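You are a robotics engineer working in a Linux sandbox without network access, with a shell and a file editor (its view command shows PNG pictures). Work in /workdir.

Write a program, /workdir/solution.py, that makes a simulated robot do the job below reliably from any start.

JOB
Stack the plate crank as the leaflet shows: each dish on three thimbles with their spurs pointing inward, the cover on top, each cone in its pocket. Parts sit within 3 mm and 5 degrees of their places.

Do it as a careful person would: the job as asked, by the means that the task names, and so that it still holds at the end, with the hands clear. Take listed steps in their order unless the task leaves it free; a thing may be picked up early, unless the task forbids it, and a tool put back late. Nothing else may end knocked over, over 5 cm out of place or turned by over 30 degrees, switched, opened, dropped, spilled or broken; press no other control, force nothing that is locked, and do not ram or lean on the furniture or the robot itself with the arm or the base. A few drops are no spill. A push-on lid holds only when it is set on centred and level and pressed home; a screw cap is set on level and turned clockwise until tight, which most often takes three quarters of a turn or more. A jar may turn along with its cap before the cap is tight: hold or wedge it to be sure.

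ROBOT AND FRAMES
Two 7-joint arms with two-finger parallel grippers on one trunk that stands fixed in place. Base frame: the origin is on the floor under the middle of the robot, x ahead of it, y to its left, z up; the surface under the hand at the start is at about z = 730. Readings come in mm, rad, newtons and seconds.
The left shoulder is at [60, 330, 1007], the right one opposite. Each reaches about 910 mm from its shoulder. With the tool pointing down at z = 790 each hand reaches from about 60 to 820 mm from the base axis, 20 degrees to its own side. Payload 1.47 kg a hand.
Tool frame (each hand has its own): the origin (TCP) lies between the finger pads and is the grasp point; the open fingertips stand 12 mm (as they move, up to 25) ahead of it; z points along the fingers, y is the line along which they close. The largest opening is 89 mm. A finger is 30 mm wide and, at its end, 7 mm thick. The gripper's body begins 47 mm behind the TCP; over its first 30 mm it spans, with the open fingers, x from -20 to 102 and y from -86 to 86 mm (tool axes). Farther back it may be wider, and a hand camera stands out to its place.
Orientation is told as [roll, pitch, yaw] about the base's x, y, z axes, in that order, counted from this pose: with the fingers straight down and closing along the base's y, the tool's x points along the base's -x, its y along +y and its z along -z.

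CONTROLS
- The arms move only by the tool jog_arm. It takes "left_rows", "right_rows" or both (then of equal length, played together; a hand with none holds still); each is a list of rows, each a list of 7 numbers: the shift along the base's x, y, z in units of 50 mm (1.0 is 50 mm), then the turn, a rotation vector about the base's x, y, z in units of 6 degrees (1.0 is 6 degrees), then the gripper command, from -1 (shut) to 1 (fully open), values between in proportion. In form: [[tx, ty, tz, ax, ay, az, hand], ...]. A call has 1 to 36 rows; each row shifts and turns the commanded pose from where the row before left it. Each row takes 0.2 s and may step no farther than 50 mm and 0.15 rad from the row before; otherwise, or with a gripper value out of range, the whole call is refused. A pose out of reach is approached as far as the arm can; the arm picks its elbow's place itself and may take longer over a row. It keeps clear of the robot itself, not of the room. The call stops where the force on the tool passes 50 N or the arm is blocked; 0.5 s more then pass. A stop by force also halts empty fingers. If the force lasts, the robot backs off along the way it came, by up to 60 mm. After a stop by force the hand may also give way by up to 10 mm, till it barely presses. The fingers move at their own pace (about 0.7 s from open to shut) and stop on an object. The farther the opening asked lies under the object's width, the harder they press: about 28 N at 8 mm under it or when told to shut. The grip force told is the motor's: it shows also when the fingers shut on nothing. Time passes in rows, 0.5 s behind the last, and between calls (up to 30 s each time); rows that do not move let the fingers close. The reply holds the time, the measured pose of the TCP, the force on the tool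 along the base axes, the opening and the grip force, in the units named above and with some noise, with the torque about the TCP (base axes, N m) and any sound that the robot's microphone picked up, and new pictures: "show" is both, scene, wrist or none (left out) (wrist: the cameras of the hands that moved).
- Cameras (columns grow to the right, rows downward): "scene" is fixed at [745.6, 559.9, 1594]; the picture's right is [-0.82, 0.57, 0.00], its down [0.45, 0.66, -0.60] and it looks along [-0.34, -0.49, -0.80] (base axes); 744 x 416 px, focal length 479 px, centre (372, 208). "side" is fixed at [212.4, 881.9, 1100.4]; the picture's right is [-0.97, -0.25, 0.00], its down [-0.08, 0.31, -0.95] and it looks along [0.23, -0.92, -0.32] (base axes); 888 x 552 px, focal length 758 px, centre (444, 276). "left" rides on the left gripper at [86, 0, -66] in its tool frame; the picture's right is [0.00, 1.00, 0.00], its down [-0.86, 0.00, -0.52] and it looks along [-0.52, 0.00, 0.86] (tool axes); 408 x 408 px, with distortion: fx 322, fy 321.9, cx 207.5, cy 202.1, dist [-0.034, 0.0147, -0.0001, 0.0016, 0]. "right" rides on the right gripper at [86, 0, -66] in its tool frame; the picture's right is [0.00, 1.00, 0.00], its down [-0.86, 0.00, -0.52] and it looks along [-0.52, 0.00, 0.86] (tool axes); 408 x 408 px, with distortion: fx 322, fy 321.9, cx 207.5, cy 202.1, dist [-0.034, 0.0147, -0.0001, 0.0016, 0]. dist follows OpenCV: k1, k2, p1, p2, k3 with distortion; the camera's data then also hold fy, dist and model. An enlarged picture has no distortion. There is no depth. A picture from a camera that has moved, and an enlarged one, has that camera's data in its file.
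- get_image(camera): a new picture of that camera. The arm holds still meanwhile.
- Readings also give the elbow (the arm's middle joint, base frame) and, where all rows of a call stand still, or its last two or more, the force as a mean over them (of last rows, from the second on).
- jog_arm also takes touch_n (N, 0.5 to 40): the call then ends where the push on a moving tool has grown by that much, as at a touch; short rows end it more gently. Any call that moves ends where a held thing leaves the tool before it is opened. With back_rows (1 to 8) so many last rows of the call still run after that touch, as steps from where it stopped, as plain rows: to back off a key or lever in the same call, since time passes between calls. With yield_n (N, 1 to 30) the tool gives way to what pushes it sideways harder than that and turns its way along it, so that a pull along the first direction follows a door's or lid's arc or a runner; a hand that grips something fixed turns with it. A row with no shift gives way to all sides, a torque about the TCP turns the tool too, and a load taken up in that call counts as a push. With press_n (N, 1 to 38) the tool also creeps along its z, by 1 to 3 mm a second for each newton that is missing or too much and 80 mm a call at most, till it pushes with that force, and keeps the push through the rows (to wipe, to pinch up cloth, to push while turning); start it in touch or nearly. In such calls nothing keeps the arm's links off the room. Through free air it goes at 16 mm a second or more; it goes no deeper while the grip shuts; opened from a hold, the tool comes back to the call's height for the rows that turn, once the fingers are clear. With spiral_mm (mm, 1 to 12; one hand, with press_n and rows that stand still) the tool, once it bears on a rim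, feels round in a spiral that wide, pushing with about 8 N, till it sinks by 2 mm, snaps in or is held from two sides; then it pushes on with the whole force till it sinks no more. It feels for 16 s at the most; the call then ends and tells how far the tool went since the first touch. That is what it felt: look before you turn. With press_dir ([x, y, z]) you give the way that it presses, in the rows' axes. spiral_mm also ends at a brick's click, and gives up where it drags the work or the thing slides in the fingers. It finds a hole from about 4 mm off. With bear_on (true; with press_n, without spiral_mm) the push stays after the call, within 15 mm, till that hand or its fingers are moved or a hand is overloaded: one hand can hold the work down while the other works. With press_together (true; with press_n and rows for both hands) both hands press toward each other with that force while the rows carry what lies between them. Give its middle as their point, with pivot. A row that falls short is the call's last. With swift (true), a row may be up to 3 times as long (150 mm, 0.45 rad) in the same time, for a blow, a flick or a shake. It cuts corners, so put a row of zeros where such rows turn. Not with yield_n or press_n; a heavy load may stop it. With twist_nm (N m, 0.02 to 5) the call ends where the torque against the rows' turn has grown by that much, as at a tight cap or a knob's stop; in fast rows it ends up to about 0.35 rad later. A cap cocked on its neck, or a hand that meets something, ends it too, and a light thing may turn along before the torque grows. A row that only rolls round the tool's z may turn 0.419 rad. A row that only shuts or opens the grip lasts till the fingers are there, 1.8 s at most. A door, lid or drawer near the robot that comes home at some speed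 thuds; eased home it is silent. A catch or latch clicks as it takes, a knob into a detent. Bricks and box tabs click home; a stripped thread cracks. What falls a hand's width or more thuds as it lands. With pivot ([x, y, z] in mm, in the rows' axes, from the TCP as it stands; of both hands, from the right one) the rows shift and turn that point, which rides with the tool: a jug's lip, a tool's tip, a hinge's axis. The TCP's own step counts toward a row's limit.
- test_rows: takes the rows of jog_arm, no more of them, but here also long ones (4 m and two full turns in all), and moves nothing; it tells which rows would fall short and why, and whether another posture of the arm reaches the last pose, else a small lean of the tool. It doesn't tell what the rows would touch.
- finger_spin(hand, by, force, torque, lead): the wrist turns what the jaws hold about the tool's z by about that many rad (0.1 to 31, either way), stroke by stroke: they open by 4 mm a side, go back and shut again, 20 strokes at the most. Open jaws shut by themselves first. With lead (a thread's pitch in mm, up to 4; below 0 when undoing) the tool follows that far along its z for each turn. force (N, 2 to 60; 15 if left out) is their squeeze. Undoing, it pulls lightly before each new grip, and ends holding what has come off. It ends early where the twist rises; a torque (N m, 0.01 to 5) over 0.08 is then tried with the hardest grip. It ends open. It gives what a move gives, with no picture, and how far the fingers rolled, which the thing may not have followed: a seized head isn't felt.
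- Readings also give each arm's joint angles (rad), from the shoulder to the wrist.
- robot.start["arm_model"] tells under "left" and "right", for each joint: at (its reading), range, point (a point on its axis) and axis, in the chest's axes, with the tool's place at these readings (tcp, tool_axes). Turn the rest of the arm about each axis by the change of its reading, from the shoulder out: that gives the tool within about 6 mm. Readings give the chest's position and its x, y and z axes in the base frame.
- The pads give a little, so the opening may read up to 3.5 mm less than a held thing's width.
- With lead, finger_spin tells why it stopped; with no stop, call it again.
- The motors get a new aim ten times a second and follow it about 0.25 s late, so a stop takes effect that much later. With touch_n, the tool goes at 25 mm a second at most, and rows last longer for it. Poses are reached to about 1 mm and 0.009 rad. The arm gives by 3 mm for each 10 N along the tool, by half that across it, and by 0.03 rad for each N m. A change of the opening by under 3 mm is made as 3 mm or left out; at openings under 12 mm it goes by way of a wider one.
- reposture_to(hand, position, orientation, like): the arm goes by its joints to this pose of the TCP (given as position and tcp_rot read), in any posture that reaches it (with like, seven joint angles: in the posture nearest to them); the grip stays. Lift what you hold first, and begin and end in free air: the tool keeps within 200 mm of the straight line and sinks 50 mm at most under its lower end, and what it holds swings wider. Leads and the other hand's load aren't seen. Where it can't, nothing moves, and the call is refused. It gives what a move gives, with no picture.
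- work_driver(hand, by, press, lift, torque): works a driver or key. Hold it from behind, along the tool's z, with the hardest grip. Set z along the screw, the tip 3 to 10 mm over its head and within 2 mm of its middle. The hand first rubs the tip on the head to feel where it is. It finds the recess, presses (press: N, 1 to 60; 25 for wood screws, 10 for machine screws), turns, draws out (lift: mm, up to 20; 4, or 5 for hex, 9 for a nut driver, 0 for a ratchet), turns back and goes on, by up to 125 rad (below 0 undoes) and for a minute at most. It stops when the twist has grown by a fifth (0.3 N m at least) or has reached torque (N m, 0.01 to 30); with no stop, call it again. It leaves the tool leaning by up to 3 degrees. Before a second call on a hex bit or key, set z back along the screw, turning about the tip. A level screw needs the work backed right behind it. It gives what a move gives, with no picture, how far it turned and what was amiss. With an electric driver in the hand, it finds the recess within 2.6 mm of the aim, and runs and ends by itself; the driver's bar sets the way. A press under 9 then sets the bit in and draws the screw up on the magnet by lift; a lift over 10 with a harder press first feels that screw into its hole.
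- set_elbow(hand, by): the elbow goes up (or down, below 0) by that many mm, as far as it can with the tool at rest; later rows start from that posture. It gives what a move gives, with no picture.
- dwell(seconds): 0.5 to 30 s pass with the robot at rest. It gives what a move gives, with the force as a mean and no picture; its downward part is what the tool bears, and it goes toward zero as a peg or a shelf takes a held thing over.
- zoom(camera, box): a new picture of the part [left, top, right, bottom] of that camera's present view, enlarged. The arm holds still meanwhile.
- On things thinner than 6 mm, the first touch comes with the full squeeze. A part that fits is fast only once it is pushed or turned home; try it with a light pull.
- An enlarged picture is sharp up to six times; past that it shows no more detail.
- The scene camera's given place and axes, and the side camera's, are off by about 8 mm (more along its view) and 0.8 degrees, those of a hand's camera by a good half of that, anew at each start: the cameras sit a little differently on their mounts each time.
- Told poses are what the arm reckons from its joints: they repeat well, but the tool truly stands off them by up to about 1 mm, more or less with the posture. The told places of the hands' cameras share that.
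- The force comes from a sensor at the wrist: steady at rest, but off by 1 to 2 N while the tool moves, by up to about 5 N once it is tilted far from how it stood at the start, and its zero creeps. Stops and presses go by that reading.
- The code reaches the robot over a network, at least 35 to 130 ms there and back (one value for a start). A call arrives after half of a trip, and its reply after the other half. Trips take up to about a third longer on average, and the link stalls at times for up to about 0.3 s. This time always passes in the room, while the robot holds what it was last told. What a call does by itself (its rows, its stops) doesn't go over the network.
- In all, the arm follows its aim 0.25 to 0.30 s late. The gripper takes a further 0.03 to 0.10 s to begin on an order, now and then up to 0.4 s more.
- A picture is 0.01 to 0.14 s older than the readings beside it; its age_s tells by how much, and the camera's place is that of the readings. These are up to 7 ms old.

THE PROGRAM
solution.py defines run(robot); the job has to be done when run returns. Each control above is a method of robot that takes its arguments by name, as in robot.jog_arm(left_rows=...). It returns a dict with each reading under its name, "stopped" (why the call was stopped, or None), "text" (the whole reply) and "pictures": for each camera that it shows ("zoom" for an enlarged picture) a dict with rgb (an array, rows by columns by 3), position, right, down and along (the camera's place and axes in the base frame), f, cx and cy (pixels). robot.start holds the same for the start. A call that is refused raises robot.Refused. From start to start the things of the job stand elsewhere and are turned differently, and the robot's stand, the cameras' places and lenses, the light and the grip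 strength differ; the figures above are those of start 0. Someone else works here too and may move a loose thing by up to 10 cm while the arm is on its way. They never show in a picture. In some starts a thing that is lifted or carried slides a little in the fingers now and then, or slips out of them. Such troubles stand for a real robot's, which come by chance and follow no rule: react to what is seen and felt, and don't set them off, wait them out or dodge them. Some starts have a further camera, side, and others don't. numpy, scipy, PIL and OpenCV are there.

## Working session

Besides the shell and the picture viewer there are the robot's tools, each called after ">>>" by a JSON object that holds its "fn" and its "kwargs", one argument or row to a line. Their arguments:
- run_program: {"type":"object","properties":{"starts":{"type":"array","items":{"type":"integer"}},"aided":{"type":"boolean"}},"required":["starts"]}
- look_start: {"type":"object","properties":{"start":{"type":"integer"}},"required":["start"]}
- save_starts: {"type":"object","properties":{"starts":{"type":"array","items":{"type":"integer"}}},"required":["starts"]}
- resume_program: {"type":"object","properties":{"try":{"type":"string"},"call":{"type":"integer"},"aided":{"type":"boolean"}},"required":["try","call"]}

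Start 0 reads:
time_s: 0.0
left_position: [366.6, 282.4, 1089.2]
left_tcp_rot: [0.0, 0.0, 0.0]
left_wrist_force: [0.0, 0.0, 0.0]
left_torque: [0.0, 0.0, 0.0]
left_opening: 88.8
left_finger_force: 0.3
left_joint angles: [0.841, -0.661, -0.468, 2.196, -0.281, 1.555, -2.674]
left_elbow: [-17.9, 451.8, 1267.0]
right_position: [389.6, -38.0, 1058.0]
right_tcp_rot: [0.0, 0.0, 0.002]
right_wrist_force: [0.0, 0.0, 0.0]
right_torque: [0.0, 0.0, 0.0]
right_opening: 88.8
right_finger_force: 0.1
right_joint angles: [0.653, -0.134, 0.066, 1.925, 0.009, 1.349, -2.426]
right_elbow: [68.1, -318.9, 1304.0]
chest position: [-0.2, -0.0, 1006.9]
chest axes: [[1.0, 0.0004, 0.0], [-0.0004, 1.0, 0.0], [0.0, 0.0, 1.0]]
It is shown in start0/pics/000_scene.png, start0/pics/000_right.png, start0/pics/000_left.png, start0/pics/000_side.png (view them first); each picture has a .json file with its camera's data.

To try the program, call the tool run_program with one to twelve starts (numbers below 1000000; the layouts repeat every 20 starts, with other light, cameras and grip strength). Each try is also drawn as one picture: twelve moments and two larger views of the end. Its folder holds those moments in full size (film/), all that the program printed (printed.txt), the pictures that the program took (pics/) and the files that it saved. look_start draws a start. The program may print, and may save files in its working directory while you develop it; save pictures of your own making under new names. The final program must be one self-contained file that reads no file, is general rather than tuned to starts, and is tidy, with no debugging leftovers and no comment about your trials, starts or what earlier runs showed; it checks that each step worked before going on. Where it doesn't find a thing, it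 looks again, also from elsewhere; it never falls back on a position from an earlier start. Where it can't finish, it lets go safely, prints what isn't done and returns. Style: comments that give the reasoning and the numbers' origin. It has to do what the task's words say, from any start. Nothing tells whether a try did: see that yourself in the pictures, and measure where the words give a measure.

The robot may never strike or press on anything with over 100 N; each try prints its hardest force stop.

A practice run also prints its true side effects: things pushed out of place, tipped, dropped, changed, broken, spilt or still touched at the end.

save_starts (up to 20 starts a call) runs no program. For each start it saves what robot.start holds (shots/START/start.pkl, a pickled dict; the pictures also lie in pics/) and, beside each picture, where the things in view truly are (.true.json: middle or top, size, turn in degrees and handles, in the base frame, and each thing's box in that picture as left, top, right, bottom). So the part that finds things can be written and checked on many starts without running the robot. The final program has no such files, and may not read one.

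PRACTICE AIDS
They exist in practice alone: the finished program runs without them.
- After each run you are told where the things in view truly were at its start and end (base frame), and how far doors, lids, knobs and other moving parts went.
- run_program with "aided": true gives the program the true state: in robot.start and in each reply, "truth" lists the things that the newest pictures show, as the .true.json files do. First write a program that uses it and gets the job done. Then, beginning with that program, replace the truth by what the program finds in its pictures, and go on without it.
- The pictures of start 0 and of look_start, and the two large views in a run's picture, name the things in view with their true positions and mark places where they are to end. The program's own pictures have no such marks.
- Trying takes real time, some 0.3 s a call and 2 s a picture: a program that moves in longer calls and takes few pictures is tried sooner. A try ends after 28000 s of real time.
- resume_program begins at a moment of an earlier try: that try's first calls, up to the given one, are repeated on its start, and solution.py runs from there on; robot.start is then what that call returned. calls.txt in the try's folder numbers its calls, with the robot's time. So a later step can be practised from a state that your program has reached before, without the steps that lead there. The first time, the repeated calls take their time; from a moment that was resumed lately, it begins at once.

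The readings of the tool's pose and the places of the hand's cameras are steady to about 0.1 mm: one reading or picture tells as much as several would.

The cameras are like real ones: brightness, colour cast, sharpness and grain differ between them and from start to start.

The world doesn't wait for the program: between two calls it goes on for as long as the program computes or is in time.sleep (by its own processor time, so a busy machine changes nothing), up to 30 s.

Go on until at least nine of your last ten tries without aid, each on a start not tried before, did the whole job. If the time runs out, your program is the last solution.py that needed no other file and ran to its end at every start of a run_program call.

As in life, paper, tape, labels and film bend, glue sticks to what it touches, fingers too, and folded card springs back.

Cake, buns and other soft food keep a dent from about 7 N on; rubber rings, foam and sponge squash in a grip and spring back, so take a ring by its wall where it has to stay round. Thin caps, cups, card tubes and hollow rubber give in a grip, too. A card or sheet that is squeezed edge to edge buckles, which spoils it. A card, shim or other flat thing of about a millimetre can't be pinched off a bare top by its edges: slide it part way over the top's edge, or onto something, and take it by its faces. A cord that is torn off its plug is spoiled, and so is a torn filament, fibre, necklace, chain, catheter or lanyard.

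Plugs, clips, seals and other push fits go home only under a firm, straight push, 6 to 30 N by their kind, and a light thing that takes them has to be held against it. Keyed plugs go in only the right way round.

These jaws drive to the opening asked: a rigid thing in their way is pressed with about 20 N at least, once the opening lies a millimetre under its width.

```bash
cd /workdir; ls -laR . | head -50; cat start0/pics/*.json; nproc; free -g; python3 -c "import cv2, scipy, numpy; print(cv2.__version__, scipy.__version__, numpy.__version__)"
```

```text
.:
total 16
drwxr-xr-x  4 agent agent 4096 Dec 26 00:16 .
drwxr-xr-x 22 root  root  4096 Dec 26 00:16 ..
drwxr-xr-x  2 agent agent 4096 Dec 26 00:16 pics
drwxr-xr-x  3 agent agent 4096 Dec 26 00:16 start0

./pics:
total 8
drwxr-xr-x 2 agent agent 4096 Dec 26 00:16 .
drwxr-xr-x 4 agent agent 4096 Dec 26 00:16 ..

./start0:
total 12
drwxr-xr-x 3 agent agent 4096 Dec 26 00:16 .
drwxr-xr-x 4 agent agent 4096 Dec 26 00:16 ..
drwxr-xr-x 2 agent agent 4096 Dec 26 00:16 pics

./start0/pics:
total 1596
drwxr-xr-x 2 agent agent   4096 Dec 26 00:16 .
drwxr-xr-x 3 agent agent   4096 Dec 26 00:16 ..
-rw-r--r-- 1 agent agent    272 Jan  1  1970 000_left.json
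-rw-r--r-- 1 agent agent 199084 Jan  1  1970 000_left.png
-rw-r--r-- 1 agent agent    269 Jan  1  1970 000_right.json
-rw-r--r-- 1 agent agent 249919 Jan  1  1970 000_right.png
-rw-r--r-- 1 agent agent    195 Jan  1  1970 000_scene.json
-rw-r--r-- 1 agent agent 484882 Jan  1  1970 000_scene.png
-rw-r--r-- 1 agent agent    197 Jan  1  1970 000_side.json
-rw-r--r-- 1 agent agent 665781 Jan  1  1970 000_side.png
{"position": [280.8, 281.8, 1156.4], "right": [0.0007, 1.0, 0.0001], "down": [0.8555, -0.0005, 0.5177], "along": [0.5177, -0.0004, -0.8555], "f": 322.0, "cx": 207.5, "cy": 202.1, "fy": 321.9, "dist": [-0.034, 0.0147, -0.0001, 0.0016, 0], "model": "radial", "age_s": 0.081}{"position": [302.9, -38.0, 1124.6], "right": [0.0006, 1.0, 0.0004], "down": [0.8556, -0.0006, 0.5176], "along": [0.5176, -0.0, -0.8556], "f": 322.0, "cx": 207.5, "cy": 202.1, "fy": 321.9, "dist": [-0.034, 0.0147, -0.0001, 0.0016, 0], "model": "radial", "age_s": 0.082}{"position": [745.6, 559.9, 1594.0], "right": [-0.8248, 0.5655, 0.0], "down": [0.4528, 0.6605, -0.5989], "along": [-0.3387, -0.494, -0.8008], "f": 478.8, "cx": 372.0, "cy": 208.0, "age_s": 0.102}{"position": [212.4, 881.9, 1100.4], "right": [-0.9694, -0.2453, 0.0], "down": [-0.0777, 0.3069, -0.9486], "along": [0.2327, -0.9196, -0.3166], "f": 758.3, "cx": 444.0, "cy": 276.0, "age_s": 0.093}2
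               total        used        free      shared  buff/cache   available
Mem:               3           0           3           0           0           3
Swap:              0           0           0
4.12.0 1.16.1 2.3.5
```

View /workdir/start0/pics/000_scene.png

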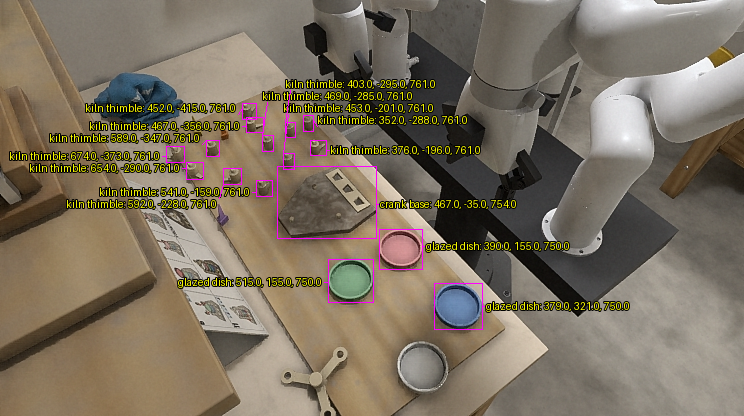

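View /workdir/start0/pics/000_right.png

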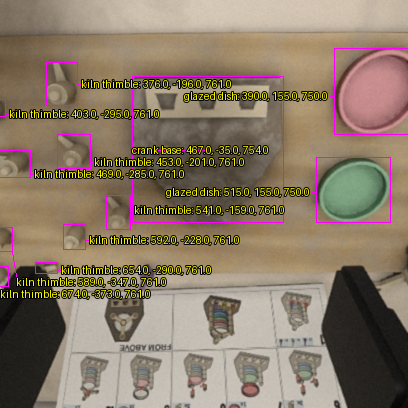

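View /workdir/start0/pics/000_left.png

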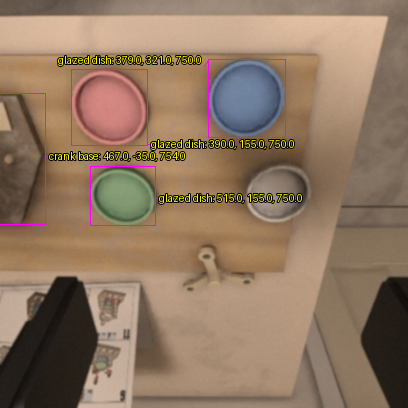

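View /workdir/start0/pics/000_side.png

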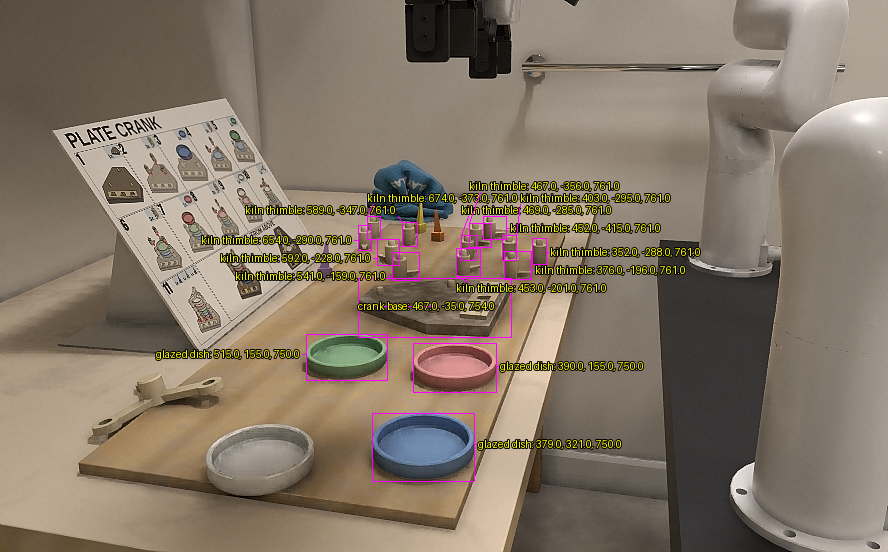

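>>> {"fn": "save_starts", "kwargs": {
  "starts": [0,1,2,3,4,5,6,7,8,9,10,11,12,13,14,15,16,17,18,19]
}}

```text
shots/0: start.pkl, pics/000_scene.true.json, pics/000_right.true.json, pics/000_left.true.json, pics/000_side.true.json
shots/1: start.pkl, pics/000_scene.true.json, pics/000_right.true.json, pics/000_left.true.json, pics/000_side.true.json
shots/2: start.pkl, pics/000_scene.true.json, pics/000_right.true.json, pics/000_left.true.json, pics/000_side.true.json
shots/3: start.pkl, pics/000_scene.true.json, pics/000_right.true.json, pics/000_left.true.json, pics/000_side.true.json
shots/4: start.pkl, pics/000_scene.true.json, pics/000_right.true.json, pics/000_left.true.json, pics/000_side.true.json
shots/5: start.pkl, pics/000_scene.true.json, pics/000_right.true.json, pics/000_left.true.json, pics/000_side.true.json
shots/6: start.pkl, pics/000_scene.true.json, pics/000_right.true.json, pics/000_left.true.json, pics/000_side.true.json
shots/7: start.pkl, pics/000_scene.true.json, pics/000_right.true.json, pics/000_left.true.json, pics/000_side.true.json
shots/8: start.pkl, pics/000_scene.true.json, pics/000_right.true.json, pics/000_left.true.json, pics/000_side.true.json
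shots/9: start.pkl, pics/000_scene.true.json, pics/000_right.true.json, pics/000_left.true.json, pics/000_side.true.json
shots/10: start.pkl, pics/000_scene.true.json, pics/000_right.true.json, pics/000_left.true.json, pics/000_side.true.json
shots/11: start.pkl, pics/000_scene.true.json, pics/000_right.true.json, pics/000_left.true.json, pics/000_side.true.json
shots/12: start.pkl, pics/000_scene.true.json, pics/000_right.true.json, pics/000_left.true.json, pics/000_side.true.json
shots/13: start.pkl, pics/000_scene.true.json, pics/000_right.true.json, pics/000_left.true.json, pics/000_side.true.json
shots/14: start.pkl, pics/000_scene.true.json, pics/000_right.true.json, pics/000_left.true.json, pics/000_side.true.json
shots/15: start.pkl, pics/000_scene.true.json, pics/000_right.true.json, pics/000_left.true.json, pics/000_side.true.json
shots/16: start.pkl, pics/000_scene.true.json, pics/000_right.true.json, pics/000_left.true.json, pics/000_side.true.json
shots/17: start.pkl, pics/000_scene.true.json, pics/000_right.true.json, pics/000_left.true.json, pics/000_side.true.json
shots/18: start.pkl, pics/000_scene.true.json, pics/000_right.true.json, pics/000_left.true.json, pics/000_side.true.json
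shots/19: start.pkl, pics/000_scene.true.json, pics/000_right.true.json, pics/000_left.true.json, pics/000_side.true.json
```

```bash
cd /workdir; ls shots/0 shots/0/pics; cat shots/0/pics/000_scene.true.json; echo; cat shots/0/pics/000_side.true.json; python3 -c "
import pickle
d=pickle.load(open('shots/0/start.pkl','rb'))
for k,v in d.items():
    if k=='pictures':
        for c,p in v.items(): print(c,{a:(b if a!='rgb' else b.shape) for a,b in p.items()})
    else: print(k,v)
"
```

```text
shots/0:
pics
start.pkl

shots/0/pics:
000_left.json
000_left.png
000_left.true.json
000_right.json
000_right.png
000_right.true.json
000_scene.json
000_scene.png
000_scene.true.json
000_side.json
000_side.png
000_side.true.json
{"time_s": 0.0, "things": [{"name": "crank base", "centre": [467.0, -35.0, 754.0], "size": [180.0, 187.0, 25.0], "yaw": -90.0, "tilt": 0, "foot_top_z": [742.0, 767.0], "box": [277, 166, 376, 238]}, {"name": "kiln thimble", "centre": [376.0, -196.0, 761.0], "size": [22.0, 40.0, 39.0], "yaw": 95.0, "tilt": 0, "foot_top_z": [742.0, 781.0], "box": [310, 140, 326, 155]}, {"name": "kiln thimble", "centre": [453.0, -201.0, 761.0], "size": [22.0, 40.0, 39.0], "yaw": 132.0, "tilt": 0, "foot_top_z": [742.0, 781.0], "box": [283, 153, 294, 169]}, {"name": "kiln thimble", "centre": [541.0, -159.0, 761.0], "size": [22.0, 40.0, 39.0], "yaw": 118.0, "tilt": 0, "foot_top_z": [742.0, 781.0], "box": [256, 180, 272, 196]}, {"name": "glazed dish", "centre": [379.0, 321.0, 750.0], "size": [90.0, 90.0, 17.0], "yaw": -54.0, "tilt": 0, "foot_top_z": [742.0, 759.0], "box": [434, 283, 482, 329]}, {"name": "kiln thimble", "centre": [352.0, -288.0, 761.0], "size": [22.0, 40.0, 39.0], "yaw": 169.0, "tilt": 0, "foot_top_z": [742.0, 781.0], "box": [303, 115, 313, 131]}, {"name": "kiln thimble",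 "centre": [592.0, -228.0, 761.0], "size": [22.0, 40.0, 39.0], "yaw": -114.0, "tilt": 0, "foot_top_z": [742.0, 781.0], "box": [223, 168, 241, 184]}, {"name": "kiln thimble", "centre": [469.0, -285.0, 761.0], "size": [22.0, 40.0, 39.0], "yaw": 169.0, "tilt": 0, "foot_top_z": [742.0, 781.0], "box": [262, 135, 273, 151]}, {"name": "glazed dish", "centre": [515.0, 155.0, 750.0], "size": [90.0, 90.0, 17.0], "yaw": -90.0, "tilt": 0, "foot_top_z": [742.0, 759.0], "box": [328, 259, 373, 302]}, {"name": "kiln thimble", "centre": [589.0, -347.0, 761.0], "size": [22.0, 40.0, 39.0], "yaw": 171.0, "tilt": 0, "foot_top_z": [742.0, 781.0], "box": [206, 140, 219, 156]}, {"name": "kiln thimble", "centre": [674.0, -373.0, 761.0], "size": [22.0, 40.0, 39.0], "yaw": -115.0, "tilt": 0, "foot_top_z": [742.0, 781.0], "box": [166, 146, 184, 162]}, {"name": "kiln thimble", "centre": [654.0, -290.0, 761.0], "size": [22.0, 40.0, 39.0], "yaw": 19.0, "tilt": 0, "foot_top_z": [742.0, 781.0], "box": [186, 162, 203, 179]}, {"name": "glazed dish", "centre": [390.0, 155.0, 750.0], "size": [90.0, 90.0, 17.0], "yaw": -90.0, "tilt": 0, "foot_top_z": [742.0, 759.0], "box": [379, 229, 422, 269]}, {"name": "kiln thimble", "centre": [467.0, -356.0, 761.0], "size": [22.0, 40.0, 39.0], "yaw": 71.0, "tilt": 0, "foot_top_z": [742.0, 781.0], "box": [246, 117, 263, 132]}, {"name": "kiln thimble", "centre": [452.0, -415.0, 761.0], "size": [22.0, 40.0, 39.0], "yaw": 115.0, "tilt": 0, "foot_top_z": [742.0, 781.0], "box": [242, 103, 256, 119]}, {"name": "kiln thimble", "centre": [403.0, -295.0, 761.0], "size": [22.0, 40.0, 39.0], "yaw": 171.0, "tilt": 0, "foot_top_z": [742.0, 781.0], "box": [285, 122, 295, 137]}]}
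{"time_s": 0.0, "things": [{"name": "crank base", "centre": [467.0, -35.0, 754.0], "size": [180.0, 187.0, 25.0], "yaw": -90.0, "tilt": 0, "foot_top_z": [742.0, 767.0], "box": [358, 278, 511, 337]}, {"name": "kiln thimble", "centre": [376.0, -196.0, 761.0], "size": [22.0, 40.0, 39.0], "yaw": 95.0, "tilt": 0, "foot_top_z": [742.0, 781.0], "box": [504, 251, 531, 279]}, {"name": "kiln thimble", "centre": [453.0, -201.0, 761.0], "size": [22.0, 40.0, 39.0], "yaw": 132.0, "tilt": 0, "foot_top_z": [742.0, 781.0], "box": [456, 248, 480, 276]}, {"name": "kiln thimble", "centre": [541.0, -159.0, 761.0], "size": [22.0, 40.0, 39.0], "yaw": 118.0, "tilt": 0, "foot_top_z": [742.0, 781.0], "box": [392, 252, 419, 280]}, {"name": "glazed dish", "centre": [379.0, 321.0, 750.0], "size": [90.0, 90.0, 17.0], "yaw": -54.0, "tilt": 0, "foot_top_z": [742.0, 759.0], "box": [372, 413, 474, 481]}, {"name": "kiln thimble", "centre": [352.0, -288.0, 761.0], "size": [22.0, 40.0, 39.0], "yaw": 169.0, "tilt": 0, "foot_top_z": [742.0, 781.0], "box": [532, 238, 546, 264]}, {"name": "kiln thimble", "centre": [592.0, -228.0, 761.0], "size": [22.0, 40.0, 39.0], "yaw": -114.0, "tilt": 0, "foot_top_z": [742.0, 781.0], "box": [377, 239, 399, 265]}, {"name": "kiln thimble", "centre": [469.0, -285.0, 761.0], "size": [22.0, 40.0, 39.0], "yaw": 169.0, "tilt": 0, "foot_top_z": [742.0, 781.0], "box": [461, 235, 476, 260]}, {"name": "glazed dish", "centre": [515.0, 155.0, 750.0], "size": [90.0, 90.0, 17.0], "yaw": -90.0, "tilt": 0, "foot_top_z": [742.0, 759.0], "box": [306, 334, 387, 380]}, {"name": "kiln thimble", "centre": [589.0, -347.0, 761.0], "size": [22.0, 40.0, 39.0], "yaw": 171.0, "tilt": 0, "foot_top_z": [742.0, 781.0], "box": [402, 222, 417, 246]}, {"name": "kiln thimble", "centre": [674.0, -373.0, 761.0],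 "size": [22.0, 40.0, 39.0], "yaw": -115.0, "tilt": 0, "foot_top_z": [742.0, 781.0], "box": [367, 216, 380, 239]}, {"name": "kiln thimble", "centre": [654.0, -290.0, 761.0], "size": [22.0, 40.0, 39.0], "yaw": 19.0, "tilt": 0, "foot_top_z": [742.0, 781.0], "box": [358, 225, 371, 250]}, {"name": "glazed dish", "centre": [390.0, 155.0, 750.0], "size": [90.0, 90.0, 17.0], "yaw": -90.0, "tilt": 0, "foot_top_z": [742.0, 759.0], "box": [413, 343, 496, 392]}, {"name": "kiln thimble", "centre": [467.0, -356.0, 761.0], "size": [22.0, 40.0, 39.0], "yaw": 71.0, "tilt": 0, "foot_top_z": [742.0, 781.0], "box": [469, 223, 491, 247]}, {"name": "kiln thimble", "centre": [452.0, -415.0, 761.0], "size": [22.0, 40.0, 39.0], "yaw": 115.0, "tilt": 0, "foot_top_z": [742.0, 781.0], "box": [483, 216, 506, 239]}, {"name": "kiln thimble", "centre": [403.0, -295.0, 761.0], "size": [22.0, 40.0, 39.0], "yaw": 171.0, "tilt": 0, "foot_top_z": [742.0, 781.0], "box": [502, 235, 516, 260]}]}stopped None
text time_s: 0.0
left_position: [366.6, 282.4, 1089.2]
left_tcp_rot: [0.0, 0.0, 0.0]
left_wrist_force: [0.0, 0.0, 0.0]
left_torque: [0.0, 0.0, 0.0]
left_opening: 88.8
left_finger_force: 0.3
left_joint angles: [0.841, -0.661, -0.468, 2.196, -0.281, 1.555, -2.674]
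left_elbow: [-17.9, 451.8, 1267.0]
right_position: [389.6, -38.0, 1058.0]
right_tcp_rot: [0.0, 0.0, 0.002]
right_wrist_force: [0.0, 0.0, 0.0]
right_torque: [0.0, 0.0, 0.0]
right_opening: 88.8
right_finger_force: 0.1
right_joint angles: [0.653, -0.134, 0.066, 1.925, 0.009, 1.349, -2.426]
right_elbow: [68.1, -318.9, 1304.0]
chest position: [-0.2, -0.0, 1006.9]
chest axes: [[1.0, 0.0004, 0.0], [-0.0004, 1.0, 0.0], [0.0, 0.0, 1.0]]
time_s 0.0
left_position [366.6, 282.4, 1089.2]
left_tcp_rot [0.0, 0.0, 0.0]
left_wrist_force [0.0, 0.0, 0.0]
left_torque [0.0, 0.0, 0.0]
left_opening 88.8
left_finger_force 0.3
left_joint angles [0.841, -0.661, -0.468, 2.196, -0.281, 1.555, -2.674]
left_elbow [-17.9, 451.8, 1267.0]
right_position [389.6, -38.0, 1058.0]
right_tcp_rot [0.0, 0.0, 0.002]
right_wrist_force [0.0, 0.0, 0.0]
right_torque [0.0, 0.0, 0.0]
right_opening 88.8
right_finger_force 0.1
right_joint angles [0.653, -0.134, 0.066, 1.925, 0.009, 1.349, -2.426]
right_elbow [68.1, -318.9, 1304.0]
chest position [-0.2, -0.0, 1006.9]
chest axes [[1.0, 0.0004, 0.0], [-0.0004, 1.0, 0.0], [0.0, 0.0, 1.0]]
scene {'position': array([ 745.6,  559.9, 1594. ]), 'right': array([-0.8248,  0.5655,  0.    ]), 'down': array([ 0.4528,  0.6605, -0.5989]), 'along': array([-0.3387, -0.494 , -0.8008]), 'f': 478.8, 'cx': 372.0, 'cy': 208.0, 'age_s': 0.102, 'rgb': (416, 744, 3)}
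right {'position': array([ 302.9,  -38. , 1124.6]), 'right': array([6.e-04, 1.e+00, 4.e-04]), 'down': array([ 8.556e-01, -6.000e-04,  5.176e-01]), 'along': array([ 0.5176, -0.    , -0.8556]), 'f': 322.0, 'cx': 207.5, 'cy': 202.1, 'fy': 321.9, 'dist': array([-0.034 ,  0.0147, -0.0001,  0.0016,  0.    ]), 'model': 'radial', 'age_s': 0.082, 'rgb': (408, 408, 3)}
left {'position': array([ 280.8,  281.8, 1156.4]), 'right': array([7.e-04, 1.e+00, 1.e-04]), 'down': array([ 8.555e-01, -5.000e-04,  5.177e-01]), 'along': array([ 5.177e-01, -4.000e-04, -8.555e-01]), 'f': 322.0, 'cx': 207.5, 'cy': 202.1, 'fy': 321.9, 'dist': array([-0.034 ,  0.0147, -0.0001,  0.0016,  0.    ]), 'model': 'radial', 'age_s': 0.081, 'rgb': (408, 408, 3)}
side {'position': array([ 212.4,  881.9, 1100.4]), 'right': array([-0.9694, -0.2453,  0.    ]), 'down': array([-0.0777,  0.3069, -0.9486]), 'along': array([ 0.2327, -0.9196, -0.3166]), 'f': 758.3, 'cx': 444.0, 'cy': 276.0, 'age_s': 0.093, 'rgb': (552, 888, 3)}
arm_model {'left': {'at': [0.84195, -0.66131, -0.46722, 2.19493, -0.28013, 1.55456, -2.67332], 'range': [[-3.05433, 3.05433], [-2.02458, 2.05949], [-3.05433, 3.05433], [-0.05236, 3.15905], [-3.05433, 3.05433], [-1.65806, 3.10669], [-3.05433, 3.05433]], 'point': [[60.0, 330.0, 0.0], [60.0, 330.0, 0.0], [-59.8, 464.2, 231.2], [-17.6, 452.4, 260.0], [298.9, 316.5, 328.9], [298.9, 316.5, 328.9], [366.7, 282.2, 231.9]], 'axis': [[0.0, 0.0, -1.0], [0.746, 0.666, 0.0], [0.409, -0.4581, -0.7892], [0.4293, 0.8598, -0.2766], [-0.8924, 0.4509, 0.0163], [0.451, 0.8925, -0.0001], [0.0, 0.0, 1.0]], 'slides': [False, False, False, False, False, False, False], 'tcp': [366.7, 282.2, 82.1], 'tool_axes': [[-1.0, -0.0003, 0.0], [-0.0003, 1.0, 0.0], [0.0, 0.0, -1.0]]}, 'right': {'at': [0.65328, -0.13369, 0.06632, 1.92562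, 0.0089, 1.34966, -2.42513], 'range': [[-3.05433, 3.05433], [-2.02458, 2.05949], [-3.05433, 3.05433], [-0.05236, 3.15905], [-3.05433, 3.05433], [-1.65806, 3.10669], [-3.05433, 3.05433]], 'point': [[60.0, -330.0, 0.0], [60.0, -330.0, 0.0], [29.0, -353.7, 290.4], [68.1, -319.4, 297.4], [332.3, -88.1, 297.8], [332.3, -88.1, 297.8], [389.6, -38.2, 200.8]], 'axis': [[0.0, 0.0, 1.0], [-0.6077, 0.7941, 0.0], [-0.1058, -0.081, 0.9911], [-0.6586, 0.7525, -0.0088], [0.7354, 0.6411, -0.2196], [-0.6571, 0.7538, -0.0002], [0.0, -0.0002, -1.0]], 'slides': [False, False, False, False, False, False, False], 'tcp': [389.6, -38.3, 51.0], 'tool_axes': [[-1.0, -0.0006, 0.0], [-0.0006, 1.0, -0.0002], [0.0, -0.0002, -1.0]]}}
```

```bash
cd /workdir; cat > mont.py <<'E'
import pickle, numpy as np, cv2, sys
from PIL import Image
for g in range(0,20,10):
    ims=[]
    for s in range(g,g+10):
        d=pickle.load(open(f'shots/{s}/start.pkl','rb'))
        P=d['pictures'] if 'pictures' in d else d
        im=P['scene']['rgb'].copy()
        print(s,[k for k in ('scene','side','left','right') if k in P],im.shape,P['left']['rgb'].shape,P['left']['f'],d['left_position'],d['right_position'],P['scene']['position'],d['chest position'])
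        im=cv2.resize(im,(744,416))
        cv2.putText(im,str(s),(5,25),0,1,(255,255,0),2)
        ims.append(im)
    m=np.vstack([np.hstack(ims[i:i+2]) for i in range(0,10,2)])
    Image.fromarray(m).save(f'pics/m{g}.png')
E
python3 mont.py; python3 -c "
import pickle
d=pickle.load(open('shots/0/start.pkl','rb')); print(type(d), d.keys())"
```

```text
0 ['scene', 'side', 'left', 'right'] (416, 744, 3) (408, 408, 3) 322.0 [366.6, 282.4, 1089.2] [389.6, -38.0, 1058.0] [ 745.6  559.9 1594. ] [-0.2, -0.0, 1006.9]
1 ['scene', 'side', 'left', 'right'] (416, 744, 3) (408, 408, 3) 322.0 [446.3, 457.8, 998.0] [462.1, 22.0, 1004.4] [ 473.7 -622.1 1621.3] [-0.1, -0.1, 1007.0]
2 ['scene', 'side', 'left', 'right'] (416, 744, 3) (408, 408, 3) 322.0 [433.3, 163.3, 1058.7] [424.3, -184.6, 1034.5] [ 740.3 -783.  1539.8] [0.0, -0.0, 1006.7]
3 ['scene', 'side', 'left', 'right'] (416, 744, 3) (408, 408, 3) 322.0 [403.2, 226.9, 1039.0] [558.3, -268.1, 996.7] [ 631.7  496.5 1600.1] [-0.0, -0.0, 1006.9]
4 ['scene', 'side', 'left', 'right'] (416, 744, 3) (408, 408, 3) 322.0 [458.0, 208.6, 1058.4] [433.2, -161.6, 1064.7] [ 839.   621.3 1454.8] [0.0, 0.0, 1007.0]
5 ['scene', 'side', 'left', 'right'] (416, 744, 3) (408, 408, 3) 322.0 [390.1, 249.6, 1061.4] [449.0, -112.0, 1038.6] [ -31.    -6.9 1479.9] [0.0, 0.1, 1007.2]
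6 ['scene', 'side', 'left', 'right'] (416, 744, 3) (408, 408, 3) 322.0 [382.4, 260.6, 1063.9] [451.7, -98.6, 986.0] [ -46.   325.4 1636.9] [-0.1, 0.0, 1006.9]
7 ['scene', 'side', 'left', 'right'] (416, 744, 3) (408, 408, 3) 322.0 [414.6, 205.4, 1060.3] [537.0, -189.4, 983.3] [ 569.   654.  1482.9] [-0.2, -0.0, 1007.0]
8 ['scene', 'side', 'left', 'right'] (416, 744, 3) (408, 408, 3) 322.0 [414.4, 204.8, 1055.8] [383.5, -81.6, 1077.7] [ 793.3  716.9 1407.3] [0.0, -0.0, 1007.0]
9 ['scene', 'side', 'left', 'right'] (416, 744, 3) (408, 408, 3) 322.0 [445.5, 126.2, 1003.8] [411.3, -210.7, 1065.5] [  25.9  659.5 1378.7] [-0.0, 0.0, 1007.1]
10 ['scene', 'side', 'left', 'right'] (416, 744, 3) (408, 408, 3) 322.0 [480.1, 431.8, 989.2] [537.0, -31.7, 1016.0] [-297.1  737.5 2299.5] [0.1, 0.1, 1007.0]
11 ['scene', 'side', 'left', 'right'] (416, 744, 3) (408, 408, 3) 322.0 [392.8, 244.2, 1063.0] [442.0, -137.7, 1054.8] [ 677.3  706.7 1443.8] [0.1, 0.0, 1006.9]
12 ['scene', 'side', 'left', 'right'] (416, 744, 3) (408, 408, 3) 322.0 [436.2, 155.7, 992.4] [408.7, -217.1, 1085.7] [ 227.4 -714.3 1636.7] [0.0, -0.0, 1007.2]
13 ['scene', 'side', 'left', 'right'] (416, 744, 3) (408, 408, 3) 322.0 [427.5, 177.2, 1028.6] [420.0, -194.6, 1018.4] [-126.4  369.5 1593.5] [0.1, -0.1, 1007.0]
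14 ['scene', 'side', 'left', 'right'] (416, 744, 3) (408, 408, 3) 322.0 [390.6, 310.9, 1091.1] [389.2, -43.8, 1064.4] [ 696.4  423.6 1642.4] [-0.1, 0.0, 1006.8]
15 ['scene', 'side', 'left', 'right'] (416, 744, 3) (408, 408, 3) 322.0 [507.9, 321.4, 1031.6] [383.5, -80.4, 1084.7] [ 169.1  644.5 1384.4] [0.2, 0.0, 1006.9]
16 ['scene', 'side', 'left', 'right'] (416, 744, 3) (408, 408, 3) 322.0 [496.7, 421.1, 1003.2] [462.3, 5.6, 1039.8] [ 596.3 -592.6 1584.8] [-0.1, -0.1, 1006.8]
17 ['scene', 'side', 'left', 'right'] (416, 744, 3) (408, 408, 3) 322.0 [482.1, 335.6, 1007.8] [434.3, -160.0, 1027.4] [ 699.4 -560.  1675.7] [0.0, -0.1, 1007.0]
18 ['scene', 'side', 'left', 'right'] (416, 744, 3) (408, 408, 3) 322.0 [405.0, 223.3, 1086.5] [387.2, -58.9, 1056.2] [ 348.5  763.8 1409.4] [-0.0, 0.1, 1007.1]
19 ['scene', 'side', 'left', 'right'] (416, 744, 3) (408, 408, 3) 322.0 [537.7, 230.0, 989.9] [391.2, -245.9, 1080.1] [ 213.6  425.  1615.3] [-0.0, -0.2, 1007.3]
<class 'dict'> dict_keys(['stopped', 'text', 'time_s', 'left_position', 'left_tcp_rot', 'left_wrist_force', 'left_torque', 'left_opening', 'left_finger_force', 'left_joint angles', 'left_elbow', 'right_position', 'right_tcp_rot', 'right_wrist_force', 'right_torque', 'right_opening', 'right_finger_force', 'right_joint angles', 'right_elbow', 'chest position', 'chest axes', 'pictures', 'arm_model'])
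```

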